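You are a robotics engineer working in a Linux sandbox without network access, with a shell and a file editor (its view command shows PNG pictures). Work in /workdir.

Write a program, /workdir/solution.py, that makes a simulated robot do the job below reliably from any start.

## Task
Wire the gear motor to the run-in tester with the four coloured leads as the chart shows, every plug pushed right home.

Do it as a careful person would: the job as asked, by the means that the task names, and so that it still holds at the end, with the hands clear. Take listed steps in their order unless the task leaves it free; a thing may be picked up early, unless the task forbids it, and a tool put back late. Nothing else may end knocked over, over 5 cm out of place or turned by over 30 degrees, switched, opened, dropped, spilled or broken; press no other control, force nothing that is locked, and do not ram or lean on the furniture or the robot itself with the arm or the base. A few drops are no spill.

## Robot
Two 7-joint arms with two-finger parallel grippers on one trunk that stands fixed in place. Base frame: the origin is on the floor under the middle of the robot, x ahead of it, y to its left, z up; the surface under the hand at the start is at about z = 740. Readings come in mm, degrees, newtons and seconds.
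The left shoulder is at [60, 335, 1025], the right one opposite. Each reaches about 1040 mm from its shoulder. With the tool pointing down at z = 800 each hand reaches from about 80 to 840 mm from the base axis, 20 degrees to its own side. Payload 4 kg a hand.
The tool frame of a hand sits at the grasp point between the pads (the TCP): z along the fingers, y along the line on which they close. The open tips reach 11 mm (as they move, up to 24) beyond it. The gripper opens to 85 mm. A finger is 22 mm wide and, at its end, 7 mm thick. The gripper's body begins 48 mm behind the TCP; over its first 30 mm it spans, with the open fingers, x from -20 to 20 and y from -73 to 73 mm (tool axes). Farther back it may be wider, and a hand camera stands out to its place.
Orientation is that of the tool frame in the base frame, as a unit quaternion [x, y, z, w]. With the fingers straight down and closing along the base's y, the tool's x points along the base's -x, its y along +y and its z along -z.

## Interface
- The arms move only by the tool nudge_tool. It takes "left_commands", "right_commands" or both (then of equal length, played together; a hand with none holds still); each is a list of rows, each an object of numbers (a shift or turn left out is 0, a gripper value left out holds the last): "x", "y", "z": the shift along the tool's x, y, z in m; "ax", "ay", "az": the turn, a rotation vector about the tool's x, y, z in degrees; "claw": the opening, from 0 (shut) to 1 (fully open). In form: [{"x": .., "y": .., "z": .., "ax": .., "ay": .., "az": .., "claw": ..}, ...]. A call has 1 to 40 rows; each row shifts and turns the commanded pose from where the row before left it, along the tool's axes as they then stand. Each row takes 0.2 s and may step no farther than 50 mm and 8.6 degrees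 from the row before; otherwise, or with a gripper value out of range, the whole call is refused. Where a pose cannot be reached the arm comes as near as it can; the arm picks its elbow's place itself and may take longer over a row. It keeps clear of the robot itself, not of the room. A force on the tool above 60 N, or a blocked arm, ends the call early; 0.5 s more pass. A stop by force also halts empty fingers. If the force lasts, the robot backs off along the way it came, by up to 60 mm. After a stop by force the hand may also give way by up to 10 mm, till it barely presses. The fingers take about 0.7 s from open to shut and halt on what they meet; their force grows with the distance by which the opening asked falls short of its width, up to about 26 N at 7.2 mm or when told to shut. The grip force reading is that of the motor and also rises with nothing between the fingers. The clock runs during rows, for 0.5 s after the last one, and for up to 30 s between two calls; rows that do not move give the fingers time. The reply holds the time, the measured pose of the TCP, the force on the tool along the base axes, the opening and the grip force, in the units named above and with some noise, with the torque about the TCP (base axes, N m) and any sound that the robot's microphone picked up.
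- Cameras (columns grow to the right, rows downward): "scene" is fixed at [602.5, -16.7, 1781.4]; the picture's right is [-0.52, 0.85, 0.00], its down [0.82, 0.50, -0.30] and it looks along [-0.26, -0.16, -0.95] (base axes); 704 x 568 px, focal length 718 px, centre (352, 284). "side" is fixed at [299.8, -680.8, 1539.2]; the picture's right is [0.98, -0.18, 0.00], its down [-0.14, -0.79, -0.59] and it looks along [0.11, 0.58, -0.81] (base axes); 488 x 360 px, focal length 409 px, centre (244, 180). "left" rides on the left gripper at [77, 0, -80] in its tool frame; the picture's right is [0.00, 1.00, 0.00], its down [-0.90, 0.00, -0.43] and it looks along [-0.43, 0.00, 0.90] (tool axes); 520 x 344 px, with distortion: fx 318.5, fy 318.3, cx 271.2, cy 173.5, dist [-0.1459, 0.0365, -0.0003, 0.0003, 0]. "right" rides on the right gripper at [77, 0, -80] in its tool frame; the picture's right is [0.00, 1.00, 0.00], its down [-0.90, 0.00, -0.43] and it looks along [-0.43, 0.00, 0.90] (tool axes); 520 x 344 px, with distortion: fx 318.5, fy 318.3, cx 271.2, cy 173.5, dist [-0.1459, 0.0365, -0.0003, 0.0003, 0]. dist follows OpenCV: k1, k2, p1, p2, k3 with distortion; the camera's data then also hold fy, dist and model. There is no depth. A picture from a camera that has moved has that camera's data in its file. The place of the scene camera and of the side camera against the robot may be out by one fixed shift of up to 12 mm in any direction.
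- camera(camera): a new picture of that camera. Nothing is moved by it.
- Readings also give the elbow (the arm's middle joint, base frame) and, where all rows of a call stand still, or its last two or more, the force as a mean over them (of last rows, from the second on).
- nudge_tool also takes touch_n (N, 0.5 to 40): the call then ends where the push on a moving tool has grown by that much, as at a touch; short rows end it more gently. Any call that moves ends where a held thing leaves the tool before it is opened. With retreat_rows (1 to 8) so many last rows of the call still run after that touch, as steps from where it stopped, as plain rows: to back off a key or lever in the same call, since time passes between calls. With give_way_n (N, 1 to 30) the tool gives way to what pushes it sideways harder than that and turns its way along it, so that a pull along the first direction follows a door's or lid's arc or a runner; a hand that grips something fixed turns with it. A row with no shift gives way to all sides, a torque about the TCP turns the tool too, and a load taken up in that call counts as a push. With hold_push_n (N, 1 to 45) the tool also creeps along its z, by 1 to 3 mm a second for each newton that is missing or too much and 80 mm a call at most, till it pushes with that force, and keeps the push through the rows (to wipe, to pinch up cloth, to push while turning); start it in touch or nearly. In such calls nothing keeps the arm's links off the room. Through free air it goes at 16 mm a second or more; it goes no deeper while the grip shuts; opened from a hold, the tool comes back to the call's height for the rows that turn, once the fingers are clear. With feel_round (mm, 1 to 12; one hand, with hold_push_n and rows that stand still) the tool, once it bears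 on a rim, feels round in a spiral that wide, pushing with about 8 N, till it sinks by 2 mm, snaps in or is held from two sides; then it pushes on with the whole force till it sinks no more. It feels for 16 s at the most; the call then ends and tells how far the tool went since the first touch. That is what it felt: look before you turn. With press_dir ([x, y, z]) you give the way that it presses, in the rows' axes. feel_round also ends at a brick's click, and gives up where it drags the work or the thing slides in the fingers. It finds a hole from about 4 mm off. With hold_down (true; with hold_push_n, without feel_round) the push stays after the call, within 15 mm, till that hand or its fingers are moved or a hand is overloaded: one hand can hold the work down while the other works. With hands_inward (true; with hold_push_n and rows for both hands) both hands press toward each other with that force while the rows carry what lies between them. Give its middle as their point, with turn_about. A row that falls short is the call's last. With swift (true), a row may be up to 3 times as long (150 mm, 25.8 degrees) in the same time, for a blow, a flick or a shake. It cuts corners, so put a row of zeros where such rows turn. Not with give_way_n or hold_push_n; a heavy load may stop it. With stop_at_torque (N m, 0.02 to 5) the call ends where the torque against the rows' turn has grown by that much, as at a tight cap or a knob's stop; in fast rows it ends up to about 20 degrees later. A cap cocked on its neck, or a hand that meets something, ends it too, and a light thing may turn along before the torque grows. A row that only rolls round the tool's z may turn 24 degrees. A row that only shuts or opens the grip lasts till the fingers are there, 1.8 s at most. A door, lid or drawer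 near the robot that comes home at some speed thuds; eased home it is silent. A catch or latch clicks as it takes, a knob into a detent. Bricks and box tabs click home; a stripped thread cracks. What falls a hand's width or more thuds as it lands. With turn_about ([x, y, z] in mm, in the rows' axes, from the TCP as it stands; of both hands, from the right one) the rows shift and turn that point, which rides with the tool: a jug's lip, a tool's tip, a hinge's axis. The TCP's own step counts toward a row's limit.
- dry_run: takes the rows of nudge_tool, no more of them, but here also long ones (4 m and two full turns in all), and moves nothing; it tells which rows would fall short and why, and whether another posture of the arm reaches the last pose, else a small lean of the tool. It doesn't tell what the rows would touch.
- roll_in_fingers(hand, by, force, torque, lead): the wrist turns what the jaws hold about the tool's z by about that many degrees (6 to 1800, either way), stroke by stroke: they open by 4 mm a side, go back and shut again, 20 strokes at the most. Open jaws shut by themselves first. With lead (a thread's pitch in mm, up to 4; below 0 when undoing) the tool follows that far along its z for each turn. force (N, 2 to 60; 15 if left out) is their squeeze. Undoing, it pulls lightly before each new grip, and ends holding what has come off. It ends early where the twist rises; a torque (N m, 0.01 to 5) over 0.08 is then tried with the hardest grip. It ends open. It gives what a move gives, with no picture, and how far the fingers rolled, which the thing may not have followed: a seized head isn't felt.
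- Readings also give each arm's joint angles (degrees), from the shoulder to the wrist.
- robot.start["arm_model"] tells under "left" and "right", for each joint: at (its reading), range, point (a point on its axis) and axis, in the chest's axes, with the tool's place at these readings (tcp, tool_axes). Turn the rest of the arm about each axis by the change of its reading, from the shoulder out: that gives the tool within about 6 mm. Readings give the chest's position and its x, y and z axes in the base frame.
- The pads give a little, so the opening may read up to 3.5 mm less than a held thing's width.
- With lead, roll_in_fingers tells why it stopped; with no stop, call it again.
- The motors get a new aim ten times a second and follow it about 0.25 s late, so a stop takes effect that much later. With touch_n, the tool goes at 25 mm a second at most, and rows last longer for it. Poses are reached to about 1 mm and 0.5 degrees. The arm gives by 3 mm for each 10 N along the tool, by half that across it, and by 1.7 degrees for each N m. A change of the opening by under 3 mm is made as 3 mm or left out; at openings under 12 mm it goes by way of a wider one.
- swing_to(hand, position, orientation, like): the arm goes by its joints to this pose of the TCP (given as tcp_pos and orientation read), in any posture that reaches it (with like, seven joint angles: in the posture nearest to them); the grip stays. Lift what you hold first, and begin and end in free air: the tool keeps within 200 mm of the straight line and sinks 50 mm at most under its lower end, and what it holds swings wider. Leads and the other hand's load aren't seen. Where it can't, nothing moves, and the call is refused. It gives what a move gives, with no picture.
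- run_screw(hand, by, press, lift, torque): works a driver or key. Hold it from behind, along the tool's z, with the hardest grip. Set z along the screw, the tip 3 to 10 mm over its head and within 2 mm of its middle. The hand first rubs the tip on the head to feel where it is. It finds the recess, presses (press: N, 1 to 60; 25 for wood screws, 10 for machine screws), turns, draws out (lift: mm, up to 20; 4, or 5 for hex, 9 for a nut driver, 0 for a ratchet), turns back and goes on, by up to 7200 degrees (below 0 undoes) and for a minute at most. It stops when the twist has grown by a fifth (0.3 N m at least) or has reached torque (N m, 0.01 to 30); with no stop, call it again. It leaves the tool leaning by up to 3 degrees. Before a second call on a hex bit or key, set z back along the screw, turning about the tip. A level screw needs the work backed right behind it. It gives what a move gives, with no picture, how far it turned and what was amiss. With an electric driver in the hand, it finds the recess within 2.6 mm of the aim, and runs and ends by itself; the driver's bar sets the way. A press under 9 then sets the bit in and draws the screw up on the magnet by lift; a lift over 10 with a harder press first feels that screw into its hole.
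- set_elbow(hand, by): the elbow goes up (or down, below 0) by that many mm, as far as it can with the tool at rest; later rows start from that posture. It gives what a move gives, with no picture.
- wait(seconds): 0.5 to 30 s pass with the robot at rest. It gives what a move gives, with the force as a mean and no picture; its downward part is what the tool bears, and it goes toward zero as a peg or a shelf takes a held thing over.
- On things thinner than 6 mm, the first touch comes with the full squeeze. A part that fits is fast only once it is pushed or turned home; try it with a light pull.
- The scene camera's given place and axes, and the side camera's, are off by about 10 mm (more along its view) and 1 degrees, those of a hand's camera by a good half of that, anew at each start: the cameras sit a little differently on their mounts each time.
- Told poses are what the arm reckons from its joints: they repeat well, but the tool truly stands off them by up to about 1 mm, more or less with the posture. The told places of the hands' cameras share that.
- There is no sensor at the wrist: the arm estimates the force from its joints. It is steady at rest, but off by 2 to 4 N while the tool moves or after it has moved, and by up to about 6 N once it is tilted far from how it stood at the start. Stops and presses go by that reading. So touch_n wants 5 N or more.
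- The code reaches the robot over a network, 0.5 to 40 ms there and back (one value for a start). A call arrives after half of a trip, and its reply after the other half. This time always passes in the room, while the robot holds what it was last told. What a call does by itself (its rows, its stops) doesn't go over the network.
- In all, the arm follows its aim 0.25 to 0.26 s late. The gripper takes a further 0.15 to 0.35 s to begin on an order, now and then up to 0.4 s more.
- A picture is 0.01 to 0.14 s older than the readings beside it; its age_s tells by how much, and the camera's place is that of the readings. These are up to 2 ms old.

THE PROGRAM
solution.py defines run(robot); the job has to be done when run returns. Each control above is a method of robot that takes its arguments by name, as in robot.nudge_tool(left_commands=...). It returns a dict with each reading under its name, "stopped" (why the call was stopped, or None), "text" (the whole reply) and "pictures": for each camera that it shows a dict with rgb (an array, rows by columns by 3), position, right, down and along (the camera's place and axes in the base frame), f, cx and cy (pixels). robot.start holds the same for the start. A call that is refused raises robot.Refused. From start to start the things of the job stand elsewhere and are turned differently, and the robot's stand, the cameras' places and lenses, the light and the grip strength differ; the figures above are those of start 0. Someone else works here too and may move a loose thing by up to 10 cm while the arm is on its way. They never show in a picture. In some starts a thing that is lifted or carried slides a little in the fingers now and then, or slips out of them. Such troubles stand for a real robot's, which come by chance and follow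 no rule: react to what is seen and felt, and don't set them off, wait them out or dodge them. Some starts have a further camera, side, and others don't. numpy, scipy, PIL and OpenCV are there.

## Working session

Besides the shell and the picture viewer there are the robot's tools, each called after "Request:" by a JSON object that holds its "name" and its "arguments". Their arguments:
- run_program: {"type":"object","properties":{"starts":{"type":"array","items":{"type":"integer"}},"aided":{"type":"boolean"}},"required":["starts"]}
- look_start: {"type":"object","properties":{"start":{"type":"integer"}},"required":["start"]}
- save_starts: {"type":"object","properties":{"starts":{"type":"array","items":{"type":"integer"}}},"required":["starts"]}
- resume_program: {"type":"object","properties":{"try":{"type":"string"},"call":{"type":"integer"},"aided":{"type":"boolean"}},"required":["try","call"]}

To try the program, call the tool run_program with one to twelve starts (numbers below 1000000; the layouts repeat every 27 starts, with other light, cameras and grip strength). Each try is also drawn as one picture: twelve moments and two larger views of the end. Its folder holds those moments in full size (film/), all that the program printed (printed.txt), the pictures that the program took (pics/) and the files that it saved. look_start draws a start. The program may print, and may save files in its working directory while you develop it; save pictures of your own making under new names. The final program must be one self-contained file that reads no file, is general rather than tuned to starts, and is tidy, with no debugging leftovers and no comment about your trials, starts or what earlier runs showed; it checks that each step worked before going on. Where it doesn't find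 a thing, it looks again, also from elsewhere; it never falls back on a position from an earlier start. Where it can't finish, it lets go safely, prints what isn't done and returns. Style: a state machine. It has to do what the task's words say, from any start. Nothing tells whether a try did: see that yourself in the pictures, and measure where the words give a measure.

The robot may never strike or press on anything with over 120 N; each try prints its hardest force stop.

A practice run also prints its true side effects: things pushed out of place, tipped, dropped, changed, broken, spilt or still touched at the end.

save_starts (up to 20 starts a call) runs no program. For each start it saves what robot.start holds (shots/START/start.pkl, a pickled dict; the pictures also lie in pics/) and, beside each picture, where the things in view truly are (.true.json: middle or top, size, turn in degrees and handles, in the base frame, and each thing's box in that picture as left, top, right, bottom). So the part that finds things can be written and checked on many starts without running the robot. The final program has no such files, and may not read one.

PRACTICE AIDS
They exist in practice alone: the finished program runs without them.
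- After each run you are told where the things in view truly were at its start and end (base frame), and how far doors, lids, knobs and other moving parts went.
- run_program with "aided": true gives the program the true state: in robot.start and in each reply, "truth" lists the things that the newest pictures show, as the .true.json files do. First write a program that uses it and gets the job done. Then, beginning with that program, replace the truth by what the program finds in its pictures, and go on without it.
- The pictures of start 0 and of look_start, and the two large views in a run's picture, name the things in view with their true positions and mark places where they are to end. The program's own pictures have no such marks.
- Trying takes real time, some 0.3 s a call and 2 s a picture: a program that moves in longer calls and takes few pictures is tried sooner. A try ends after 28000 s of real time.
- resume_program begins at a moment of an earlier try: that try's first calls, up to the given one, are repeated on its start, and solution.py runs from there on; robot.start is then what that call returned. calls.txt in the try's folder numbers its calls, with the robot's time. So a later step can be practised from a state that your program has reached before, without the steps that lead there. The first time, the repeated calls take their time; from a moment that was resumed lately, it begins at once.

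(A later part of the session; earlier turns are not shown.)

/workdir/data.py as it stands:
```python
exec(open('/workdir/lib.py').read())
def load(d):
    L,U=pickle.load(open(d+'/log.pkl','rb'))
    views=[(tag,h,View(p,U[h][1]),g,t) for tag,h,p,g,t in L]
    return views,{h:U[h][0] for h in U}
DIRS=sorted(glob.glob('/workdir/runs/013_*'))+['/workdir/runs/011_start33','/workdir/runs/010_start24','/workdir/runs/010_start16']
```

```bash
cd /workdir && ls runs && cat exp2.py && cat kin.py && python t_leads.py
```

```text
003_start0
004_start6
005_start6
006_start6
007_start6
008_start8
009_start16
009_start24
010_start16
010_start24
011_start27
011_start28
011_start29
011_start30
011_start31
011_start32
011_start33
011_start34
011_start35
012_start27
012_start30
012_start31
013_start28
013_start29
013_start30
013_start32
013_start35
013_start41
013_start42
013_start43
013_start45
013_start47
class C(B):
    def __init__(s,robot):
        B.__init__(s,robot); s.cmd={h:pose(s.r,h) for h in ('left','right')}
    def move(s,goals,claw=None,step=40,tag='',hold=0,**k):
        n=max(len(rows_to(*s.cmd[h],np.array(p,float),R,step)) for h,(p,R) in goals.items())
        a={}
        for h,(p,R) in goals.items():
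            rows=rows_to(*s.cmd[h],np.array(p,float),R,n=n)+[{} for _ in range(hold)]
            if claw is not None: rows[0]['claw']=claw
            a[h+'_commands']=rows; s.cmd[h]=(np.array(p,float),R)
        s.r=s.robot.nudge_tool(**a,**k)
        for h in goals:
            if s.r['stopped'] or k: s.cmd[h]=pose(s.r,h); print(s.r['text'].split('time:')[0])
            s.show(h,tag); 
    def go(s,h,p,R,**k): s.move({h:(p,R)},**k)
    def by(s,h,d,**k): s.go(h,s.cmd[h][0]+d,s.cmd[h][1],**k)
    def claw(s,h,c): s.rows(h,[dict(claw=c)],'claw')
TH=55
import numpy as np, pickle
from scipy.spatial.transform import Rotation as Rot
class Arm:
    def __init__(s,start,h):
        m=start['arm_model'][h]; s.at=np.array(m['at']); s.rng=np.array(m['range']); 
        c=np.array(start['chest position']); s.pt=np.array(m['point'])+c; s.ax=np.array(m['axis']); s.ax/=np.linalg.norm(s.ax,axis=1)[:,None]
        s.tcp=np.array(m['tcp'])+c; s.R=Rot.from_matrix(np.array(m['tool_axes']).T).as_matrix()
    def fk(s,q):
        R=np.eye(3);t=np.zeros(3);P=[];A=[]
        for i in range(7):
            P.append(R@s.pt[i]+t);A.append(R@s.ax[i])
            Ri=Rot.from_rotvec(s.ax[i]*np.radians(q[i]-s.at[i])).as_matrix()
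            t=t+R@(s.pt[i]-Ri@s.pt[i]);R=R@Ri
        return R@s.tcp+t,R@s.R,np.array(P),np.array(A)
    def ik(s,p,R,q0,it=100):
        q=np.array(q0,float)
        for _ in range(it):
            t,Rt,P,A=s.fk(q)
            e=np.r_[(p-t)/300,Rot.from_matrix(R@Rt.T).as_rotvec()]
            if np.abs(e).max()<1e-3: return q,True
            J=np.vstack([np.cross(A,t-P).T/300,A.T])
            d=np.degrees(J.T@np.linalg.solve(J@J.T+1e-3*np.eye(6),e))
            d*=min(1,15/np.abs(d).max())
            q=q+d; q[[0,2,4,6]]=(q[[0,2,4,6]]+180)%360-180
            q[[1,3,5]]=np.clip(q[[1,3,5]],s.rng[[1,3,5],0],s.rng[[1,3,5],1])
        return q,False
def frame(az,tilt):
    # camera side toward azimuth az; fingers lean toward that side by tilt
    a=np.radians(az);t=np.radians(tilt);d=np.array([np.cos(a),np.sin(a),0]);u=np.array([0,0,1.])
    z=d*np.sin(t)-u*np.cos(t);x=d*np.cos(t)+u*np.sin(t)
    return np.array([x,np.cross(z,x),z]).T
if __name__=='__main__':
    st=pickle.load(open('shots/0/start.pkl','rb'))
    np.set_printoptions(precision=0,suppress=True,linewidth=150)
    rng=np.random.default_rng(0)
    for h,p,az,tl in [('left',[350,200,765],90,50),('left',[250,100,765],90,50),('left',[530,60,830],180,-40),('right',[350,-330,765],-90,50),('right',[530,-230,900],180,-40)]:
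        a=Arm(st,h);print(h,p,az,tl);S=[]
        for k in range(120):
            q0=a.at+rng.normal(size=7)*[50,20,60,20,120,60,120]
            q,ok=a.ik(np.array(p,float),frame(az,tl),q0)
            P=a.fk(q)[2]
            if ok and P[3][2]>1100 and q[1]>0: S.append((q,P[3],P[5]))
        S.sort(key=lambda s:(s[0][5]>0,s[1][1]))
        for q,e,w in S[::max(1,len(S)//10)]: print('  ',q,e,w)
28 0.6 1.8 brown 0.90(1.2) 0.90(1.5) L494 | black 0.87(3.1) 0.86(1.7) L494 | grey 0.83(1.4) 0.74(2.3) L495 | green 0.79(3.7) 
      ['black<grey 273']
29 0.6 1.3 brown 0.92(0.8) 0.87(2.6) L495 | black 0.79(1.4) | grey 0.92(1.4) 0.76(2.3) L493 | green 0.86(2.5) 
      []
30 0.5 1.8 brown 0.91(1.0) 0.91(0.4) L494 | black 0.90(0.8) 0.86(1.0) L493 | grey 0.85(0.3) 0.82(1.0) L493 | green 0.91(0.5) 0.85(1.8) L496 
      ['green<grey 599']
32 0.5 2.2 brown 0.89(0.9) 0.89(0.6) L494 | black 0.85(0.6) 0.76(1.7) L494 | grey 0.90(2.2) 0.84(0.7) L493 | green 0.89(1.3) 0.89(0.8) L494 
      ['black<grey 96', 'grey<black 48', 'green<black 192', 'green<grey 217']
35 0.5 1.6 brown 0.91(1.1) 0.86(1.7) L495 | black 0.92(0.5) | grey 0.91(1.6) 0.88(1.3) L494 | green 0.88(1.4) 0.84(2.4) L492 
      ['brown<grey 159', 'grey<green 198', 'green<brown 266']
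41 0.6 1.6 brown 0.90(0.9) 0.88(2.3) L493 | black 0.85(2.4) 0.83(1.6) L492 | grey 0.89(2.6) 0.87(1.1) L490 | green 0.93(1.7) 0.93(0.5) L493 
      []
42 0.5 0.9 brown 0.93(2.0) 0.91(0.6) L495 | black 0.87(1.1) | grey 0.89(1.1) | green 0.90(0.5) 
      []
43 0.5 1.8 brown 0.90(0.4) 0.85(1.0) L492 | black 0.86(0.3) 0.83(1.2) L493 | grey 0.90(0.9) 0.87(1.0) L496 | green 0.90(1.1) 0.85(0.7) L496 
      ['black<brown 39', 'black<green 273', 'grey<brown 268', 'grey<black 229']
45 0.5 1.9 brown 0.91(1.1) 0.90(1.5) L492 | black 0.92(1.9) 0.85(2.7) L490 | grey 0.92(1.3) 0.87(2.9) L489 | green 0.93(0.4) 0.91(2.3) L492 
      ['green<brown 156']
47 0.5 1.9 brown 0.92(2.0) 0.91(0.9) L492 | black 0.90(1.5) 0.84(2.3) L492 | grey 0.91(0.8) 0.89(1.7) L490 | green 0.92(0.4) 0.87(1.7) L493 
      ['brown<grey 84', 'grey<green 150']
33 0.5 1.6 brown 0.87(2.2) 0.87(1.7) L493 | black 0.90(1.6) 0.80(0.8) L493 | grey 0.87(2.2) 0.82(3.4) L492 | green 0.91(0.8) 0.90(0.6) L495 
      []
24 0.5 1.8 brown 0.92(3.0) 0.90(0.9) L490 | black 0.89(1.6) 0.84(2.0) L492 | grey 0.89(2.6) 0.87(1.8) L489 | green 0.92(1.4) 0.89(1.0) L492 
      ['brown<grey 198']
16 0.5 1.9 brown 0.90(2.2) 0.88(2.4) L489 | black 0.90(1.6) 0.86(1.2) L493 | grey 0.92(1.6) 0.86(2.3) L492 | green 0.93(1.1) 0.91(0.6) L493 
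      ['black<brown 38', 'black<green 272', 'grey<brown 268', 'grey<black 229']
```

View /workdir/start0/pics/000_scene.png

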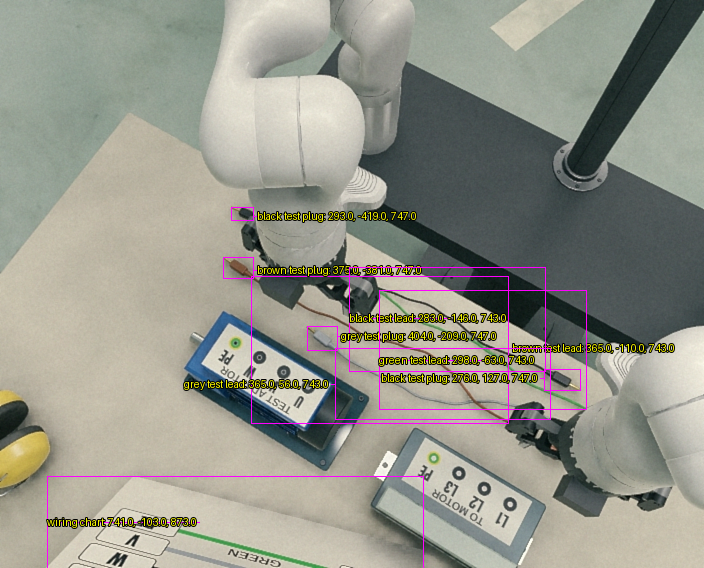

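View /workdir/tmp/a.png

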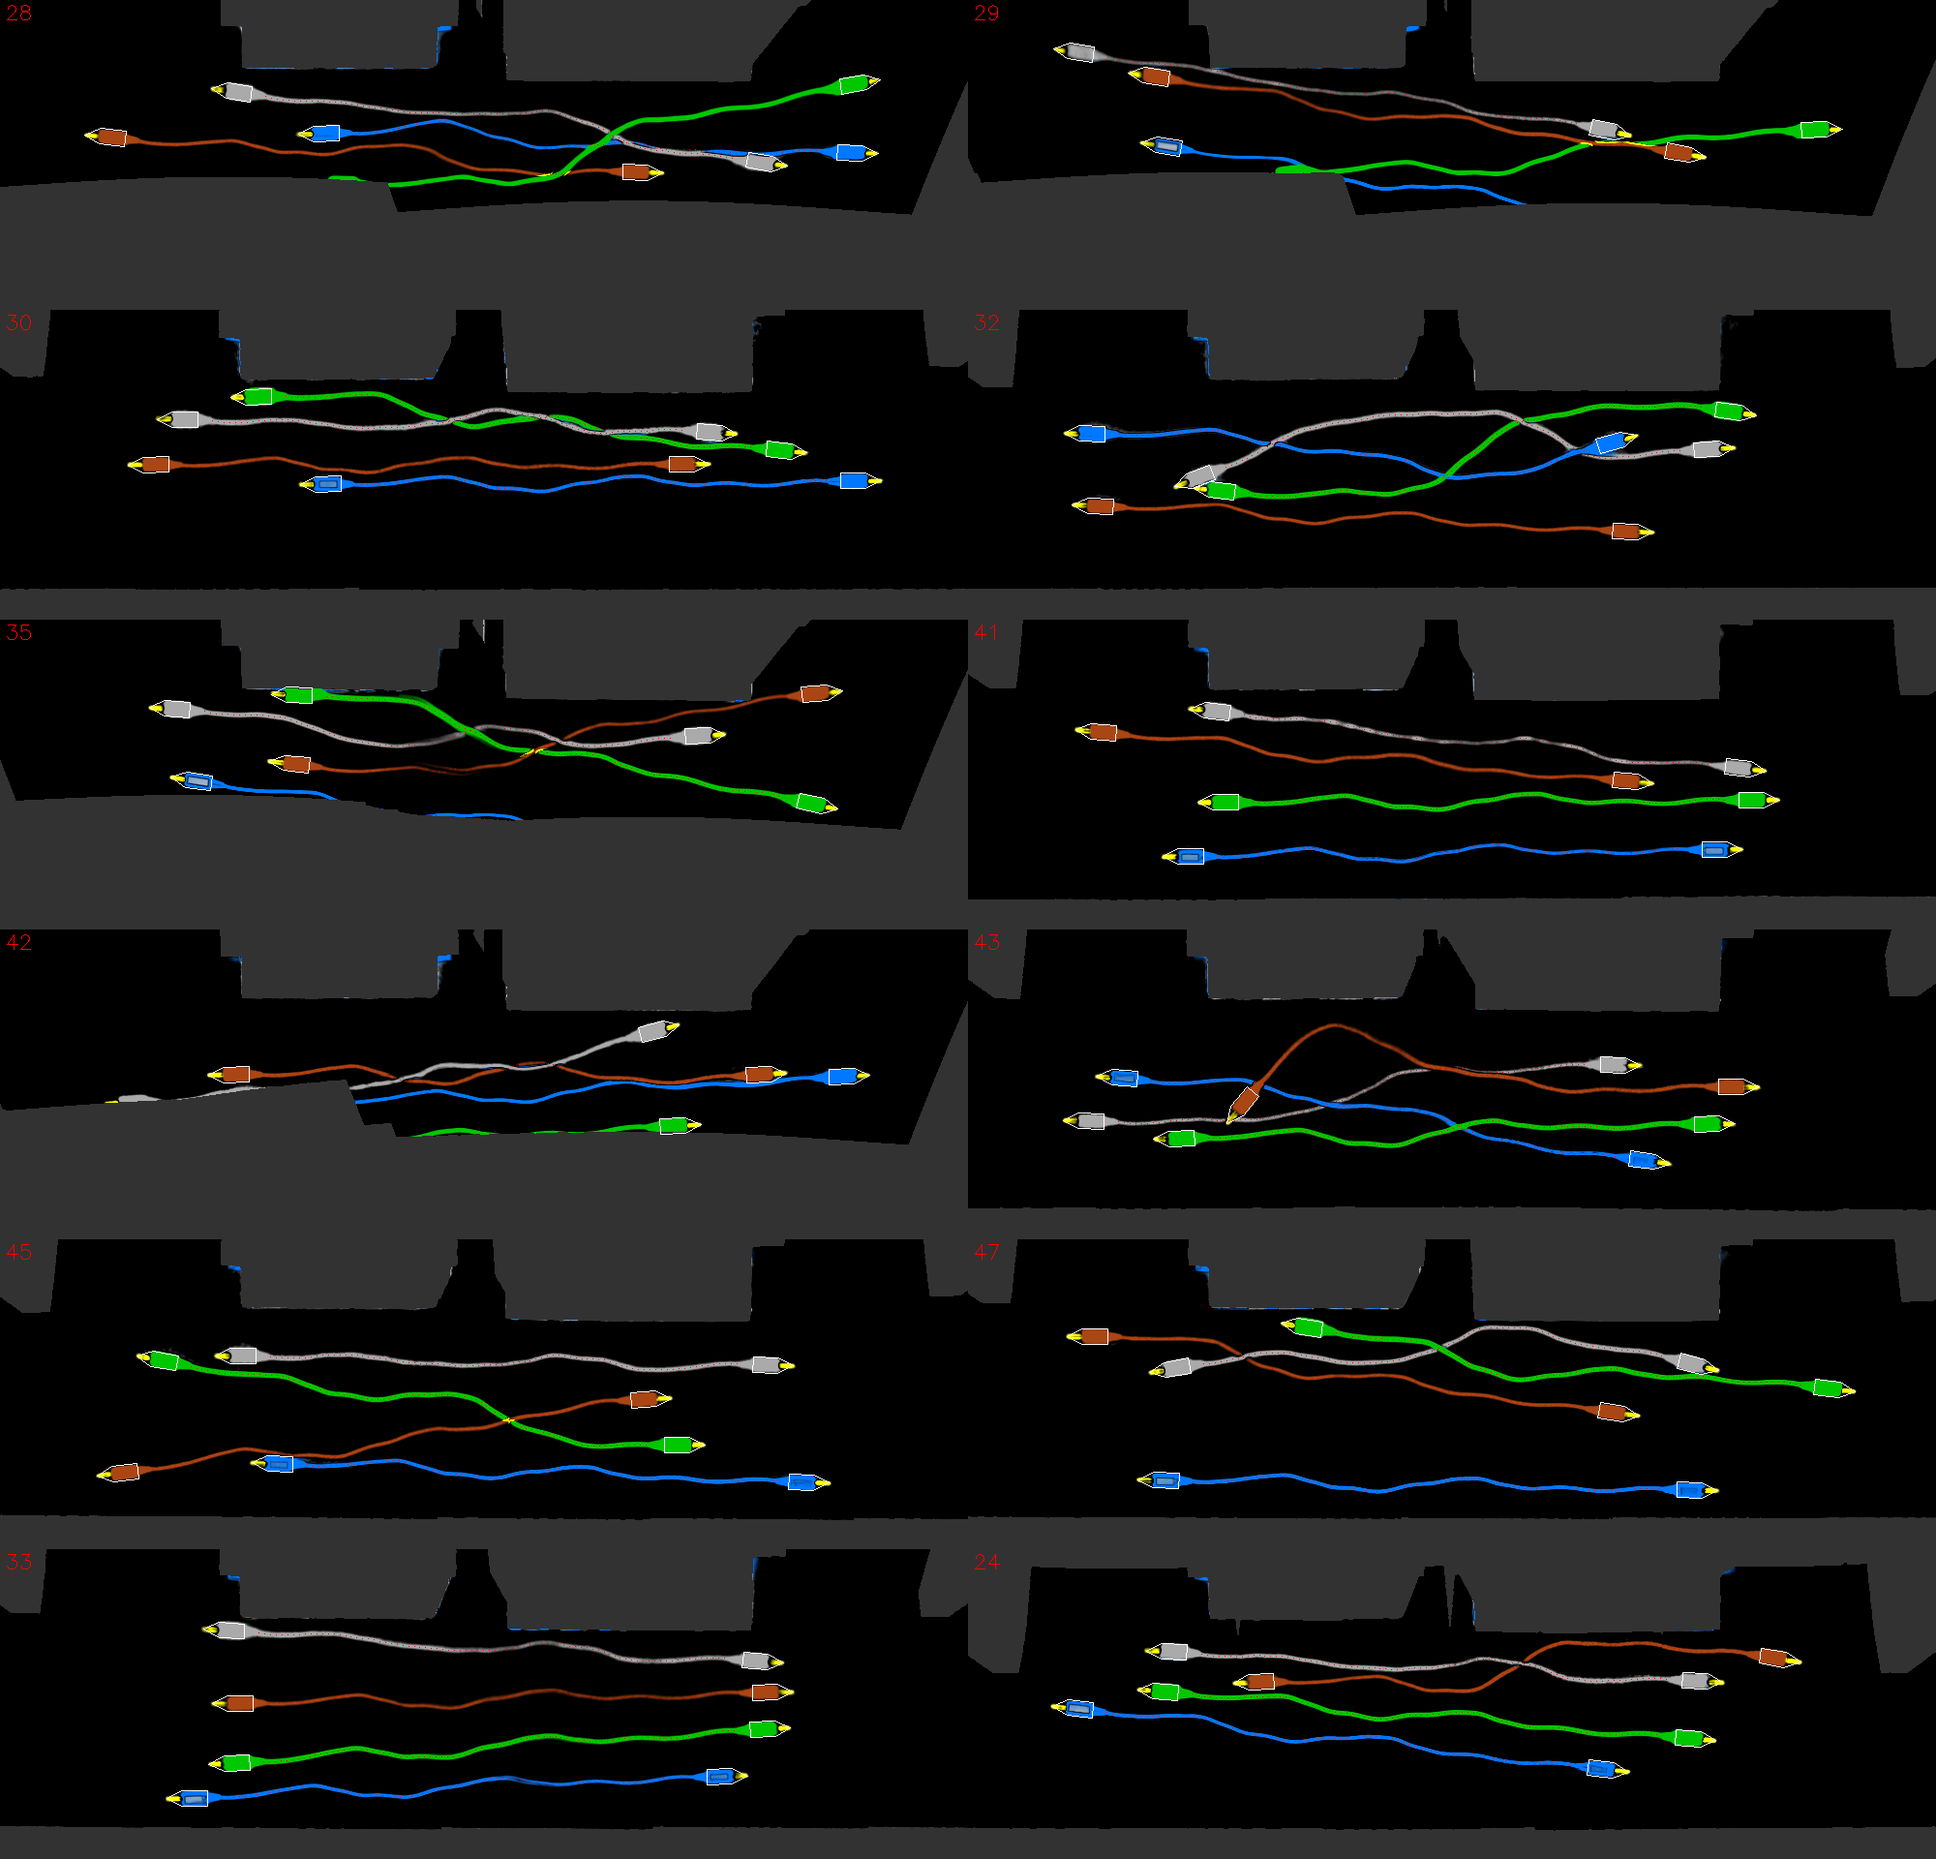

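```bash
cd /workdir && ls shots/0 shots/0/* | head -30; python - <<'E'
import json,glob
f=sorted(glob.glob('shots/0/**/*.true.json',recursive=True)+glob.glob('pics/*true.json'))
print(f[:6])
d=json.load(open(f[0])); print(json.dumps(d)[:1800])
E
ls runs/007_start6; cat runs/007_start6/calls.txt | head -60
```

```text
shots/0/start.pkl

shots/0:
pics
start.pkl

shots/0/pics:
000_left.json
000_left.png
000_left.true.json
000_right.json
000_right.png
000_right.true.json
000_scene.json
000_scene.png
000_scene.true.json
000_side.json
000_side.png
000_side.true.json
['shots/0/pics/000_left.true.json', 'shots/0/pics/000_right.true.json', 'shots/0/pics/000_scene.true.json', 'shots/0/pics/000_side.true.json']
{"time_s": 0.0, "things": [{"name": "brown test lead", "centre": [365.0, -110.0, 743.0], "corners": [[375.0, 134.0, 747.0], [376.0, -355.0, 747.0], [376.0, -355.0, 747.0], [375.0, 134.0, 747.0]], "top_z": 747.0, "box": [-6, 8, 282, 56]}, {"name": "brown test plug", "centre": [377.0, 160.0, 747.0], "size": [14.0, 14.0, 56.0], "yaw": -37.0, "tilt": 90, "foot_top_z": [740.0, 754.0], "box": [281, 33, 329, 48]}, {"name": "brown test plug", "centre": [375.0, -381.0, 747.0], "size": [14.0, 14.0, 56.0], "yaw": 110.0, "tilt": 90, "foot_top_z": [740.0, 754.0]}, {"name": "black test lead", "centre": [283.0, -146.0, 743.0], "corners": [[277.0, 101.0, 747.0], [290.0, -393.0, 747.0], [290.0, -393.0, 747.0], [277.0, 101.0, 747.0]], "top_z": 747.0}, {"name": "black test plug", "centre": [276.0, 127.0, 747.0], "size": [14.0, 14.0, 56.0], "yaw": 87.0, "tilt": 90, "foot_top_z": [740.0, 754.0]}, {"name": "black test plug", "centre": [293.0, -419.0, 747.0], "size": [14.0, 14.0, 56.0], "yaw": 97.0, "tilt": 90, "foot_top_z": [740.0, 754.0]}, {"name": "grey test lead", "centre": [365.0, 56.0, 743.0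], "corners": [[313.0, 295.0, 747.0], [407.0, -184.0, 747.0], [407.0, -184.0, 747.0], [313.0, 295.0, 747.0]], "top_z": 747.0, "box": [39, -16, 428, 81]}, {"name": "grey test plug", "centre": [308.0, 321.0, 747.0], "size": [14.0, 14.0, 56.0], "yaw": 76.0, "tilt": 90, "foot_top_z": [740.0, 754.0], "box": [422, -19, 459, -7]}, {"name": "grey test plug", "centre": [404.0, -209.0, 747.0], "size": [14.0, 14.0, 56.0], "yaw": 27.0, "tilt": 90, "foot_top_z": [740.0, 754.0], "box": [1, 68, 41, 84]}, {"name": "green test lead", "centre": [298.0, -63.0, 743.0], "corners": [[298.0, 184.0, 747.0], [297.0, -310.0, 747.0], [297.0, -310.0, 747.0], [298.0, 184.0, 747.0]], "top_z": 747.0, "box": [60, -24, 247, -10]}, {
calls.txt
film
film.png
log.pkl
pics
printed.txt
solution.py
1 10.7 s swing_to
2 22.1 s swing_to
3 24.0 s nudge_tool
4 24.0 s camera
5 26.4 s nudge_tool
6 26.4 s camera
7 29.3 s nudge_tool
8 29.3 s camera
9 31.9 s nudge_tool
10 31.9 s camera
11 34.0 s nudge_tool
12 34.1 s camera
13 37.7 s nudge_tool
14 37.7 s camera
15 39.9 s nudge_tool
16 39.9 s camera
17 42.7 s nudge_tool
18 43.8 s nudge_tool
19 43.8 s camera
20 45.8 s nudge_tool
21 45.8 s camera
22 48.7 s nudge_tool
23 48.7 s camera
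24 51.2 s nudge_tool
25 51.3 s camera
26 53.5 s nudge_tool
27 53.5 s camera
28 57.2 s nudge_tool
29 57.2 s camera
30 59.3 s nudge_tool
31 59.3 s camera
32 61.6 s nudge_tool
33 64.8 s nudge_tool
34 66.4 s nudge_tool
35 66.4 s camera
36 70.3 s nudge_tool
37 71.4 s nudge_tool
38 71.5 s camera
39 72.2 s nudge_tool
40 72.2 s camera
41 73.5 s nudge_tool
42 73.6 s camera
43 74.7 s nudge_tool
44 74.7 s camera
45 77.3 s nudge_tool
46 77.3 s camera
47 77.3 s camera
48 80.5 s nudge_tool
49 82.0 s nudge_tool
50 82.0 s camera
51 86.0 s nudge_tool
52 87.2 s nudge_tool
53 87.2 s camera
54 87.9 s nudge_tool
55 88.0 s camera
56 89.5 s nudge_tool
57 89.5 s camera
58 90.6 s nudge_tool
59 90.7 s camera
60 93.2 s nudge_tool
```

```bash
cd /workdir && cat runs/007_start6/solution.py | tail -75; cat runs/007_start6/printed.txt | cut -c1-200 | tail -60
```

```text
    a=np.radians(az);t=np.radians(tilt);d=np.array([np.cos(a),np.sin(a),0]);u=np.array([0,0,1.])
    z=d*np.sin(t)-u*np.cos(t);x=d*np.cos(t)+u*np.sin(t)
    return np.array([x,np.cross(z,x),z]).T
def pose(r,h): return np.array(r[h+'_tcp_pos'],float), Rot.from_quat(r[h+'_orientation']).as_matrix()
def rows_to(p0,R0,p1,R1,step=40,ang=7.5,n=None):
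    rv=Rot.from_matrix(R0.T@R1).as_rotvec()
    n=n or max(1,int(np.ceil(max(np.linalg.norm(p1-p0)/step,np.degrees(np.linalg.norm(rv))/ang))))
    rows=[];R=R0
    for i in range(n):
        d=R.T@(p1-p0)/n/1000; a=np.degrees(rv/n)
        rows.append(dict(x=d[0],y=d[1],z=d[2],ax=a[0],ay=a[1],az=a[2]))
        R=R@Rot.from_rotvec(rv/n).as_matrix()
    return [{k:float(v) for k,v in r.items()} for r in rows]
class B:
    def __init__(s,robot): s.robot=robot; s.r=robot.start; s.log=[]
    def show(s,h,tag=''):
        r=s.r; print(tag,h[0],r['time'],r['stopped'],r[h+'_tcp_pos'],r[h+'_orientation'],'q',[round(a) for a in r[h+'_joint angles']],'F',r[h+'_contact_force'],'g',r[h+'_finger_gap'],r[h+'_gripper_force'])
    def go(s,h,p,R,claw=None,step=40,n=None,tag='',**k):
        rows=rows_to(*pose(s.r,h),np.array(p,float),R,step,n=n)
        if claw is not None: rows[0]['claw']=claw
        s.r=s.robot.nudge_tool(**{h+'_commands':rows},**k); s.show(h,tag)
    def rows(s,h,rows,tag='',**k):
        s.r=s.robot.nudge_tool(**{h+'_commands':rows},**k); s.show(h,tag)
    def pic(s,c):
        p=s.robot.camera(camera=c)['pictures'][c]; s.log.append((c,p,s.r)); return p
    def swing(s,h,p,R,like):
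        s.r=s.robot.swing_to(hand=h,position=[float(a) for a in p],orientation=[float(a) for a in Rot.from_matrix(R).as_quat()],like=[float(a) for a in like]); s.show(h,'swing')
    def save(s): pickle.dump(s.log,open('log.pkl','wb'))
def row_pts(x): return np.array([[x[0]-np.sin(x[3]/100)*k*38,x[1]+np.cos(x[3]/100)*k*38,x[2]] for k in (1.5,.5,-.5,-1.5)])
def calib(obs,x0):
    def res(x):
        r=[]
        for v,d in obs:
            v.remount(x[4:]); r+=list((v.project(row_pts(x))-d).ravel())
        return np.r_[r,x[4:7]/4*.3,x[7:]/0.4*.3]
    s=least_squares(res,np.r_[x0,0,np.zeros(6)]); print(len(obs),s.x.round(2),np.sqrt(np.mean(s.fun**2))); return s.x
CAM=np.array([77,0,-80.]);LOOK=unit([-.43,0,.9])
def aim(target,R,dist): return np.array(target)-R@(CAM+unit([-.3,0,.9])*dist)
class C(B):
    def __init__(s,robot):
        B.__init__(s,robot); s.cmd={h:pose(s.r,h) for h in ('left','right')}
    def move(s,goals,claw=None,step=40,tag='',hold=0,**k):
        n=max(len(rows_to(*s.cmd[h],np.array(p,float),R,step)) for h,(p,R) in goals.items())
        a={}
        for h,(p,R) in goals.items():
            rows=rows_to(*s.cmd[h],np.array(p,float),R,n=n)+[{} for _ in range(hold)]
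            if claw is not None: rows[0]['claw']=claw
            a[h+'_commands']=rows; s.cmd[h]=(np.array(p,float),R)
        s.r=s.robot.nudge_tool(**a,**k)
        for h in goals:
            if s.r['stopped'] or k: s.cmd[h]=pose(s.r,h); print(s.r['text'].split('time:')[0])
            s.show(h,tag); 
    def go(s,h,p,R,**k): s.move({h:(p,R)},**k)
    def by(s,h,d,**k): s.go(h,s.cmd[h][0]+d,s.cmd[h][1],**k)
    def claw(s,h,c): s.rows(h,[dict(claw=c)],'claw')
TH=55
def run(robot):
    b=C(robot); tip=np.array([12.1,0,48.6])
    S={'left':row_pts([428.15,75.92,809.25,0.0])[0],'right':row_pts([441.05,-224.25,868.1,0])[0]}
    R={'left':frame(180,TH-90),'right':frame(200,TH-90)}
    at=lambda h,z:(S[h]+[0,0,z]-R[h]@tip,R[h])
    b.move({h:at(h,40) for h in S})
    b.move({h:at(h,6) for h in S},hold=2); b.pic('left'); b.pic('right'); b.pic('side')
    for h in S:
        for z in [2,0,-2,-4,-6,-8,-10,-12,-14,-16,-18,-20,-22,-24]:
            b.go(h,*at(h,z),hold=3); p,Rm=pose(b.r,h); print('     z',z,(p+Rm@tip-S[h]).round(1),b.r[h+'_ft_torque'],b.r['text'].split('time:')[0],[k for k in b.r if 'sound' in k])
            if z in (-8,-24): b.pic(h)
            if b.r[h+'_contact_force'][2]>32: break
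        b.pic(h)
        b.go(h,*pose(b.r,h))
        b.claw(h,0.28); b.pic(h)
        b.by(h,[-40,0,0]+np.array([0,0,30]),step=15); b.pic(h)
        b.by(h,[-40,0,60]); b.pic(h)
    b.move({'left':([350,300,1020],frame(180,0)),'right':([350,-400,1020],frame(180,0))}); b.pic('scene'); b.pic('side')
    b.save()
 l 105.1 None [409.8, 133.8, 857.2] [0.001, 0.952, 0.004, 0.305] q [19, 30, -40, 138, -80, -47, -144] F [-2.9, 0.4, 12.6] g 14.0 32.0
     z -4 [0.  1.3 1.4] [0.34, 0.14, 0.17]  []
 l 106.4 None [409.7, 133.8, 857.2] [0.001, 0.952, 0.003, 0.306] q [19, 30, -40, 138, -80, -47, -144] F [-3.4, 0.5, 14.7] g 14.0 31.8
     z -6 [0.  1.2 1.4] [0.35, 0.14, 0.19]  []
 l 107.7 None [409.6, 133.7, 857.2] [0.0, 0.952, 0.004, 0.307] q [19, 30, -40, 138, -79, -47, -144] F [-4.4, 1.0, 19.3] g 14.0 31.8
     z -8 [0.  1.2 1.4] [0.38, 0.1, 0.18]  []
 l 109.1 None [410.1, 133.5, 856.9] [0.0, 0.951, 0.004, 0.31] q [20, 31, -40, 139, -79, -47, -145] F [-4.6, 1.6, 23.7] g 14.0 31.8
     z -10 [0.8 1.  1.3] [0.33, 0.06, 0.16]  []
 l 110.4 None [411.7, 133.3, 856.2] [0.0, 0.95, 0.004, 0.312] q [20, 31, -40, 139, -78, -48, -146] F [-2.9, 2.7, 26.6] g 14.0 31.9
     z -12 [2.6 0.8 0.6] [0.29, 0.08, 0.12]  []
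 l 111.7 None [412.0, 133.3, 855.9] [0.0, 0.949, 0.004, 0.314] q [20, 31, -40, 139, -78, -48, -146] F [-1.8, 2.9, 28.7] g 14.0 31.7
     z -14 [3.1 0.8 0.4] [0.33, 0.08, 0.09]  []
 l 113.1 None [413.4, 133.2, 854.7] [-0.001, 0.949, 0.004, 0.316] q [20, 32, -39, 139, -77, -49, -147] F [-0.1, 2.4, 29.5] g 14.0 31.7
     z -16 [ 4.7  0.7 -0.7] [0.32, -0.01, 0.16]  []
 l 114.4 None [414.2, 133.2, 853.7] [-0.001, 0.948, 0.003, 0.317] q [20, 32, -39, 139, -77, -49, -148] F [1.7, 2.5, 30.6] g 14.0 31.8
     z -18 [ 5.6  0.6 -1.7] [0.2, 0.12, 0.17]  []
 l 115.7 None [415.0, 133.2, 849.0] [-0.002, 0.949, 0.004, 0.316] q [20, 33, -39, 139, -76, -49, -148] F [4.5, 2.0, 26.6] g 14.0 32.4
     z -20 [ 6.3  0.7 -6.4] [0.23, 0.15, 0.28]  []
 l 117.0 None [414.9, 133.2, 849.0] [-0.002, 0.948, 0.004, 0.317] q [20, 33, -39, 139, -76, -50, -149] F [4.0, 2.4, 29.6] g 14.0 31.5
     z -22 [ 6.3  0.7 -6.4] [0.25, 0.14, 0.27]  []
 l 118.4 None [415.2, 133.3, 848.2] [-0.002, 0.948, 0.003, 0.319] q [20, 33, -39, 139, -75, -50, -149] F [4.0, 2.6, 32.1] g 14.0 31.8
     z -24 [ 6.8  0.7 -7.1] [0.26, 0.12, 0.29]  []
 l 119.2 None [415.0, 134.3, 848.7] [-0.002, 0.948, 0.004, 0.317] q [20, 33, -39, 139, -76, -49, -149] F [0.0, -0.8, 1.0] g 14.0 32.0
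claw l 120.3 None [415.2, 134.0, 849.9] [-0.002, 0.948, 0.004, 0.317] q [20, 33, -39, 139, -76, -49, -148] F [0.1, -0.4, 0.7] g 24.1 0.0
 l 121.7 None [374.9, 133.7, 879.0] [-0.002, 0.948, 0.004, 0.318] q [24, 25, -42, 141, -87, -48, -145] F [0.4, -1.1, 0.6] g 24.1 0.1
 l 122.6 None [335.4, 133.2, 939.5] [-0.002, 0.947, 0.003, 0.32] q [13, 12, -60, 139, -109, -49, -128] F [1.3, -0.2, 1.3] g 24.1 0.0
 r 124.0 None [423.7, -173.6, 917.5] [-0.165, 0.939, 0.054, 0.297] q [-33, 25, -75, 140, -80, -32, -103] F [-1.4, -2.0, 1.5] g 14.0 31.8
     z 2 [-0.4 -0.   2.7] [0.21, -0.02, 0.1]  []
 r 125.3 None [423.6, -173.7, 915.5] [-0.165, 0.939, 0.054, 0.297] q [-33, 26, -75, 140, -79, -32, -104] F [-1.1, -1.6, 1.8] g 14.0 31.8
     z 0 [-0.5 -0.1  0.7] [0.26, 0.05, 0.1]  []
 r 126.6 None [423.9, -173.6, 913.6] [-0.164, 0.939, 0.054, 0.298] q [-32, 26, -74, 140, -78, -33, -105] F [-0.4, -2.0, 2.2] g 14.0 31.9
     z -2 [-0.1 -0.  -1.2] [0.28, -0.04, 0.13]  []
 r 128.0 None [424.5, -174.0, 911.7] [-0.164, 0.939, 0.055, 0.296] q [-32, 27, -74, 140, -78, -33, -105] F [-0.2, -1.5, 3.6] g 14.0 32.8
     z -4 [ 0.3 -0.3 -3.1] [0.23, -0.13, 0.11]  []
 r 129.3 None [424.3, -173.6, 910.9] [-0.164, 0.939, 0.054, 0.297] q [-32, 27, -74, 141, -77, -33, -106] F [0.8, -1.7, 5.5] g 14.0 32.1
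     z -6 [ 0.2 -0.  -3.9] [0.2, -0.13, 0.09]  []
 r 130.6 None [424.4, -173.6, 910.1] [-0.164, 0.939, 0.054, 0.297] q [-31, 27, -74, 141, -77, -34, -107] F [0.1, -2.2, 7.4] g 14.0 31.7
     z -8 [ 0.3 -0.  -4.7] [0.22, -0.16, 0.09]  []
 r 132.0 None [424.5, -173.7, 907.3] [-0.164, 0.939, 0.054, 0.297] q [-30, 28, -73, 141, -76, -34, -108] F [1.4, -2.3, 5.5] g 14.0 32.2
     z -10 [ 0.4 -0.1 -7.5] [0.26, -0.08, 0.19]  []
 r 133.3 None [424.2, -173.6, 906.1] [-0.164, 0.939, 0.053, 0.298] q [-30, 28, -73, 141, -75, -35, -108] F [1.1, -3.2, 7.2] g 14.0 31.9
     z -12 [ 0.2 -0.1 -8.7] [0.29, -0.15, 0.26]  []
 r 134.6 None [424.2, -173.8, 905.1] [-0.164, 0.939, 0.054, 0.298] q [-30, 28, -73, 141, -74, -35, -109] F [0.9, -3.4, 10.9] g 14.0 31.6
     z -14 [ 0.2 -0.2 -9.7] [0.2, -0.12, 0.25]  []
 r 136.0 None [424.4, -173.7, 904.4] [-0.164, 0.939, 0.054, 0.298] q [-30, 29, -73, 141, -74, -36, -109] F [-1.1, -3.7, 15.1] g 14.0 31.4
     z -16 [  0.4  -0.1 -10.4] [0.21, -0.06, 0.27]  []
 r 137.3 None [423.9, -173.7, 903.6] [-0.164, 0.938, 0.053, 0.299] q [-30, 29, -73, 142, -74, -36, -110] F [-2.0, -4.2, 18.3] g 14.0 32.0
     z -18 [  0.   -0.2 -11.1] [0.23, -0.04, 0.3]  []
 r 138.6 None [424.5, -173.8, 899.5] [-0.165, 0.939, 0.054, 0.298] q [-29, 30, -72, 142, -72, -37, -111] F [-0.6, -3.2, 12.6] g 14.0 31.8
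     z -20 [  0.5  -0.2 -15.3] [0.23, 0.06, 0.19]  []
 r 139.9 None [424.3, -173.8, 899.4] [-0.164, 0.938, 0.053, 0.299] q [-29, 30, -72, 142, -72, -37, -111] F [-2.1, -4.4, 19.8] g 14.0 32.0
     z -22 [  0.4  -0.3 -15.3] [0.22, 0.04, 0.17]  []
 r 141.3 None [424.3, -173.7, 899.4] [-0.164, 0.938, 0.053, 0.3] q [-28, 30, -72, 142, -72, -37, -111] F [-2.7, -5.0, 22.5] g 14.0 31.9
     z -24 [  0.5  -0.2 -15.3] [0.21, 0.03, 0.17]  []
 r 142.1 None [424.6, -173.8, 899.5] [-0.164, 0.939, 0.054, 0.297] q [-29, 30, -72, 142, -73, -36, -110] F [1.6, -1.4, 1.1] g 14.0 31.6
claw r 143.2 None [424.6, -173.9, 900.7] [-0.163, 0.939, 0.059, 0.298] q [-30, 30, -73, 142, -72, -36, -111] F [-1.0, -1.5, 2.0] g 24.1 0.0
 r 144.6 None [383.6, -174.4, 930.2] [-0.162, 0.939, 0.057, 0.299] q [-42, 17, -84, 144, -85, -26, -104] F [-0.7, -1.6, 1.9] g 24.1 0.0
 r 145.8 None [344.6, -174.0, 991.0] [-0.163, 0.939, 0.058, 0.299] q [-65, 26, -126, 140, -113, -46, -84] F [-0.9, -1.2, 1.0] g 24.1 0.1
 l 150.2 None [349.8, 299.7, 1021.4] [0.0, 1.0, 0.0, 0.0] q [76, -5, 68, 113, -175, -69, -10] F [0.5, -0.5, -0.2] g 24.1 0.1
 r 150.2 None [349.3, -400.5, 1019.6] [-0.001, 1.0, 0.005, 0.0] q [-74, 49, -113, 110, -137, -93, -46] F [-0.3, -0.8, 0.7] g 24.1 0.1
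```

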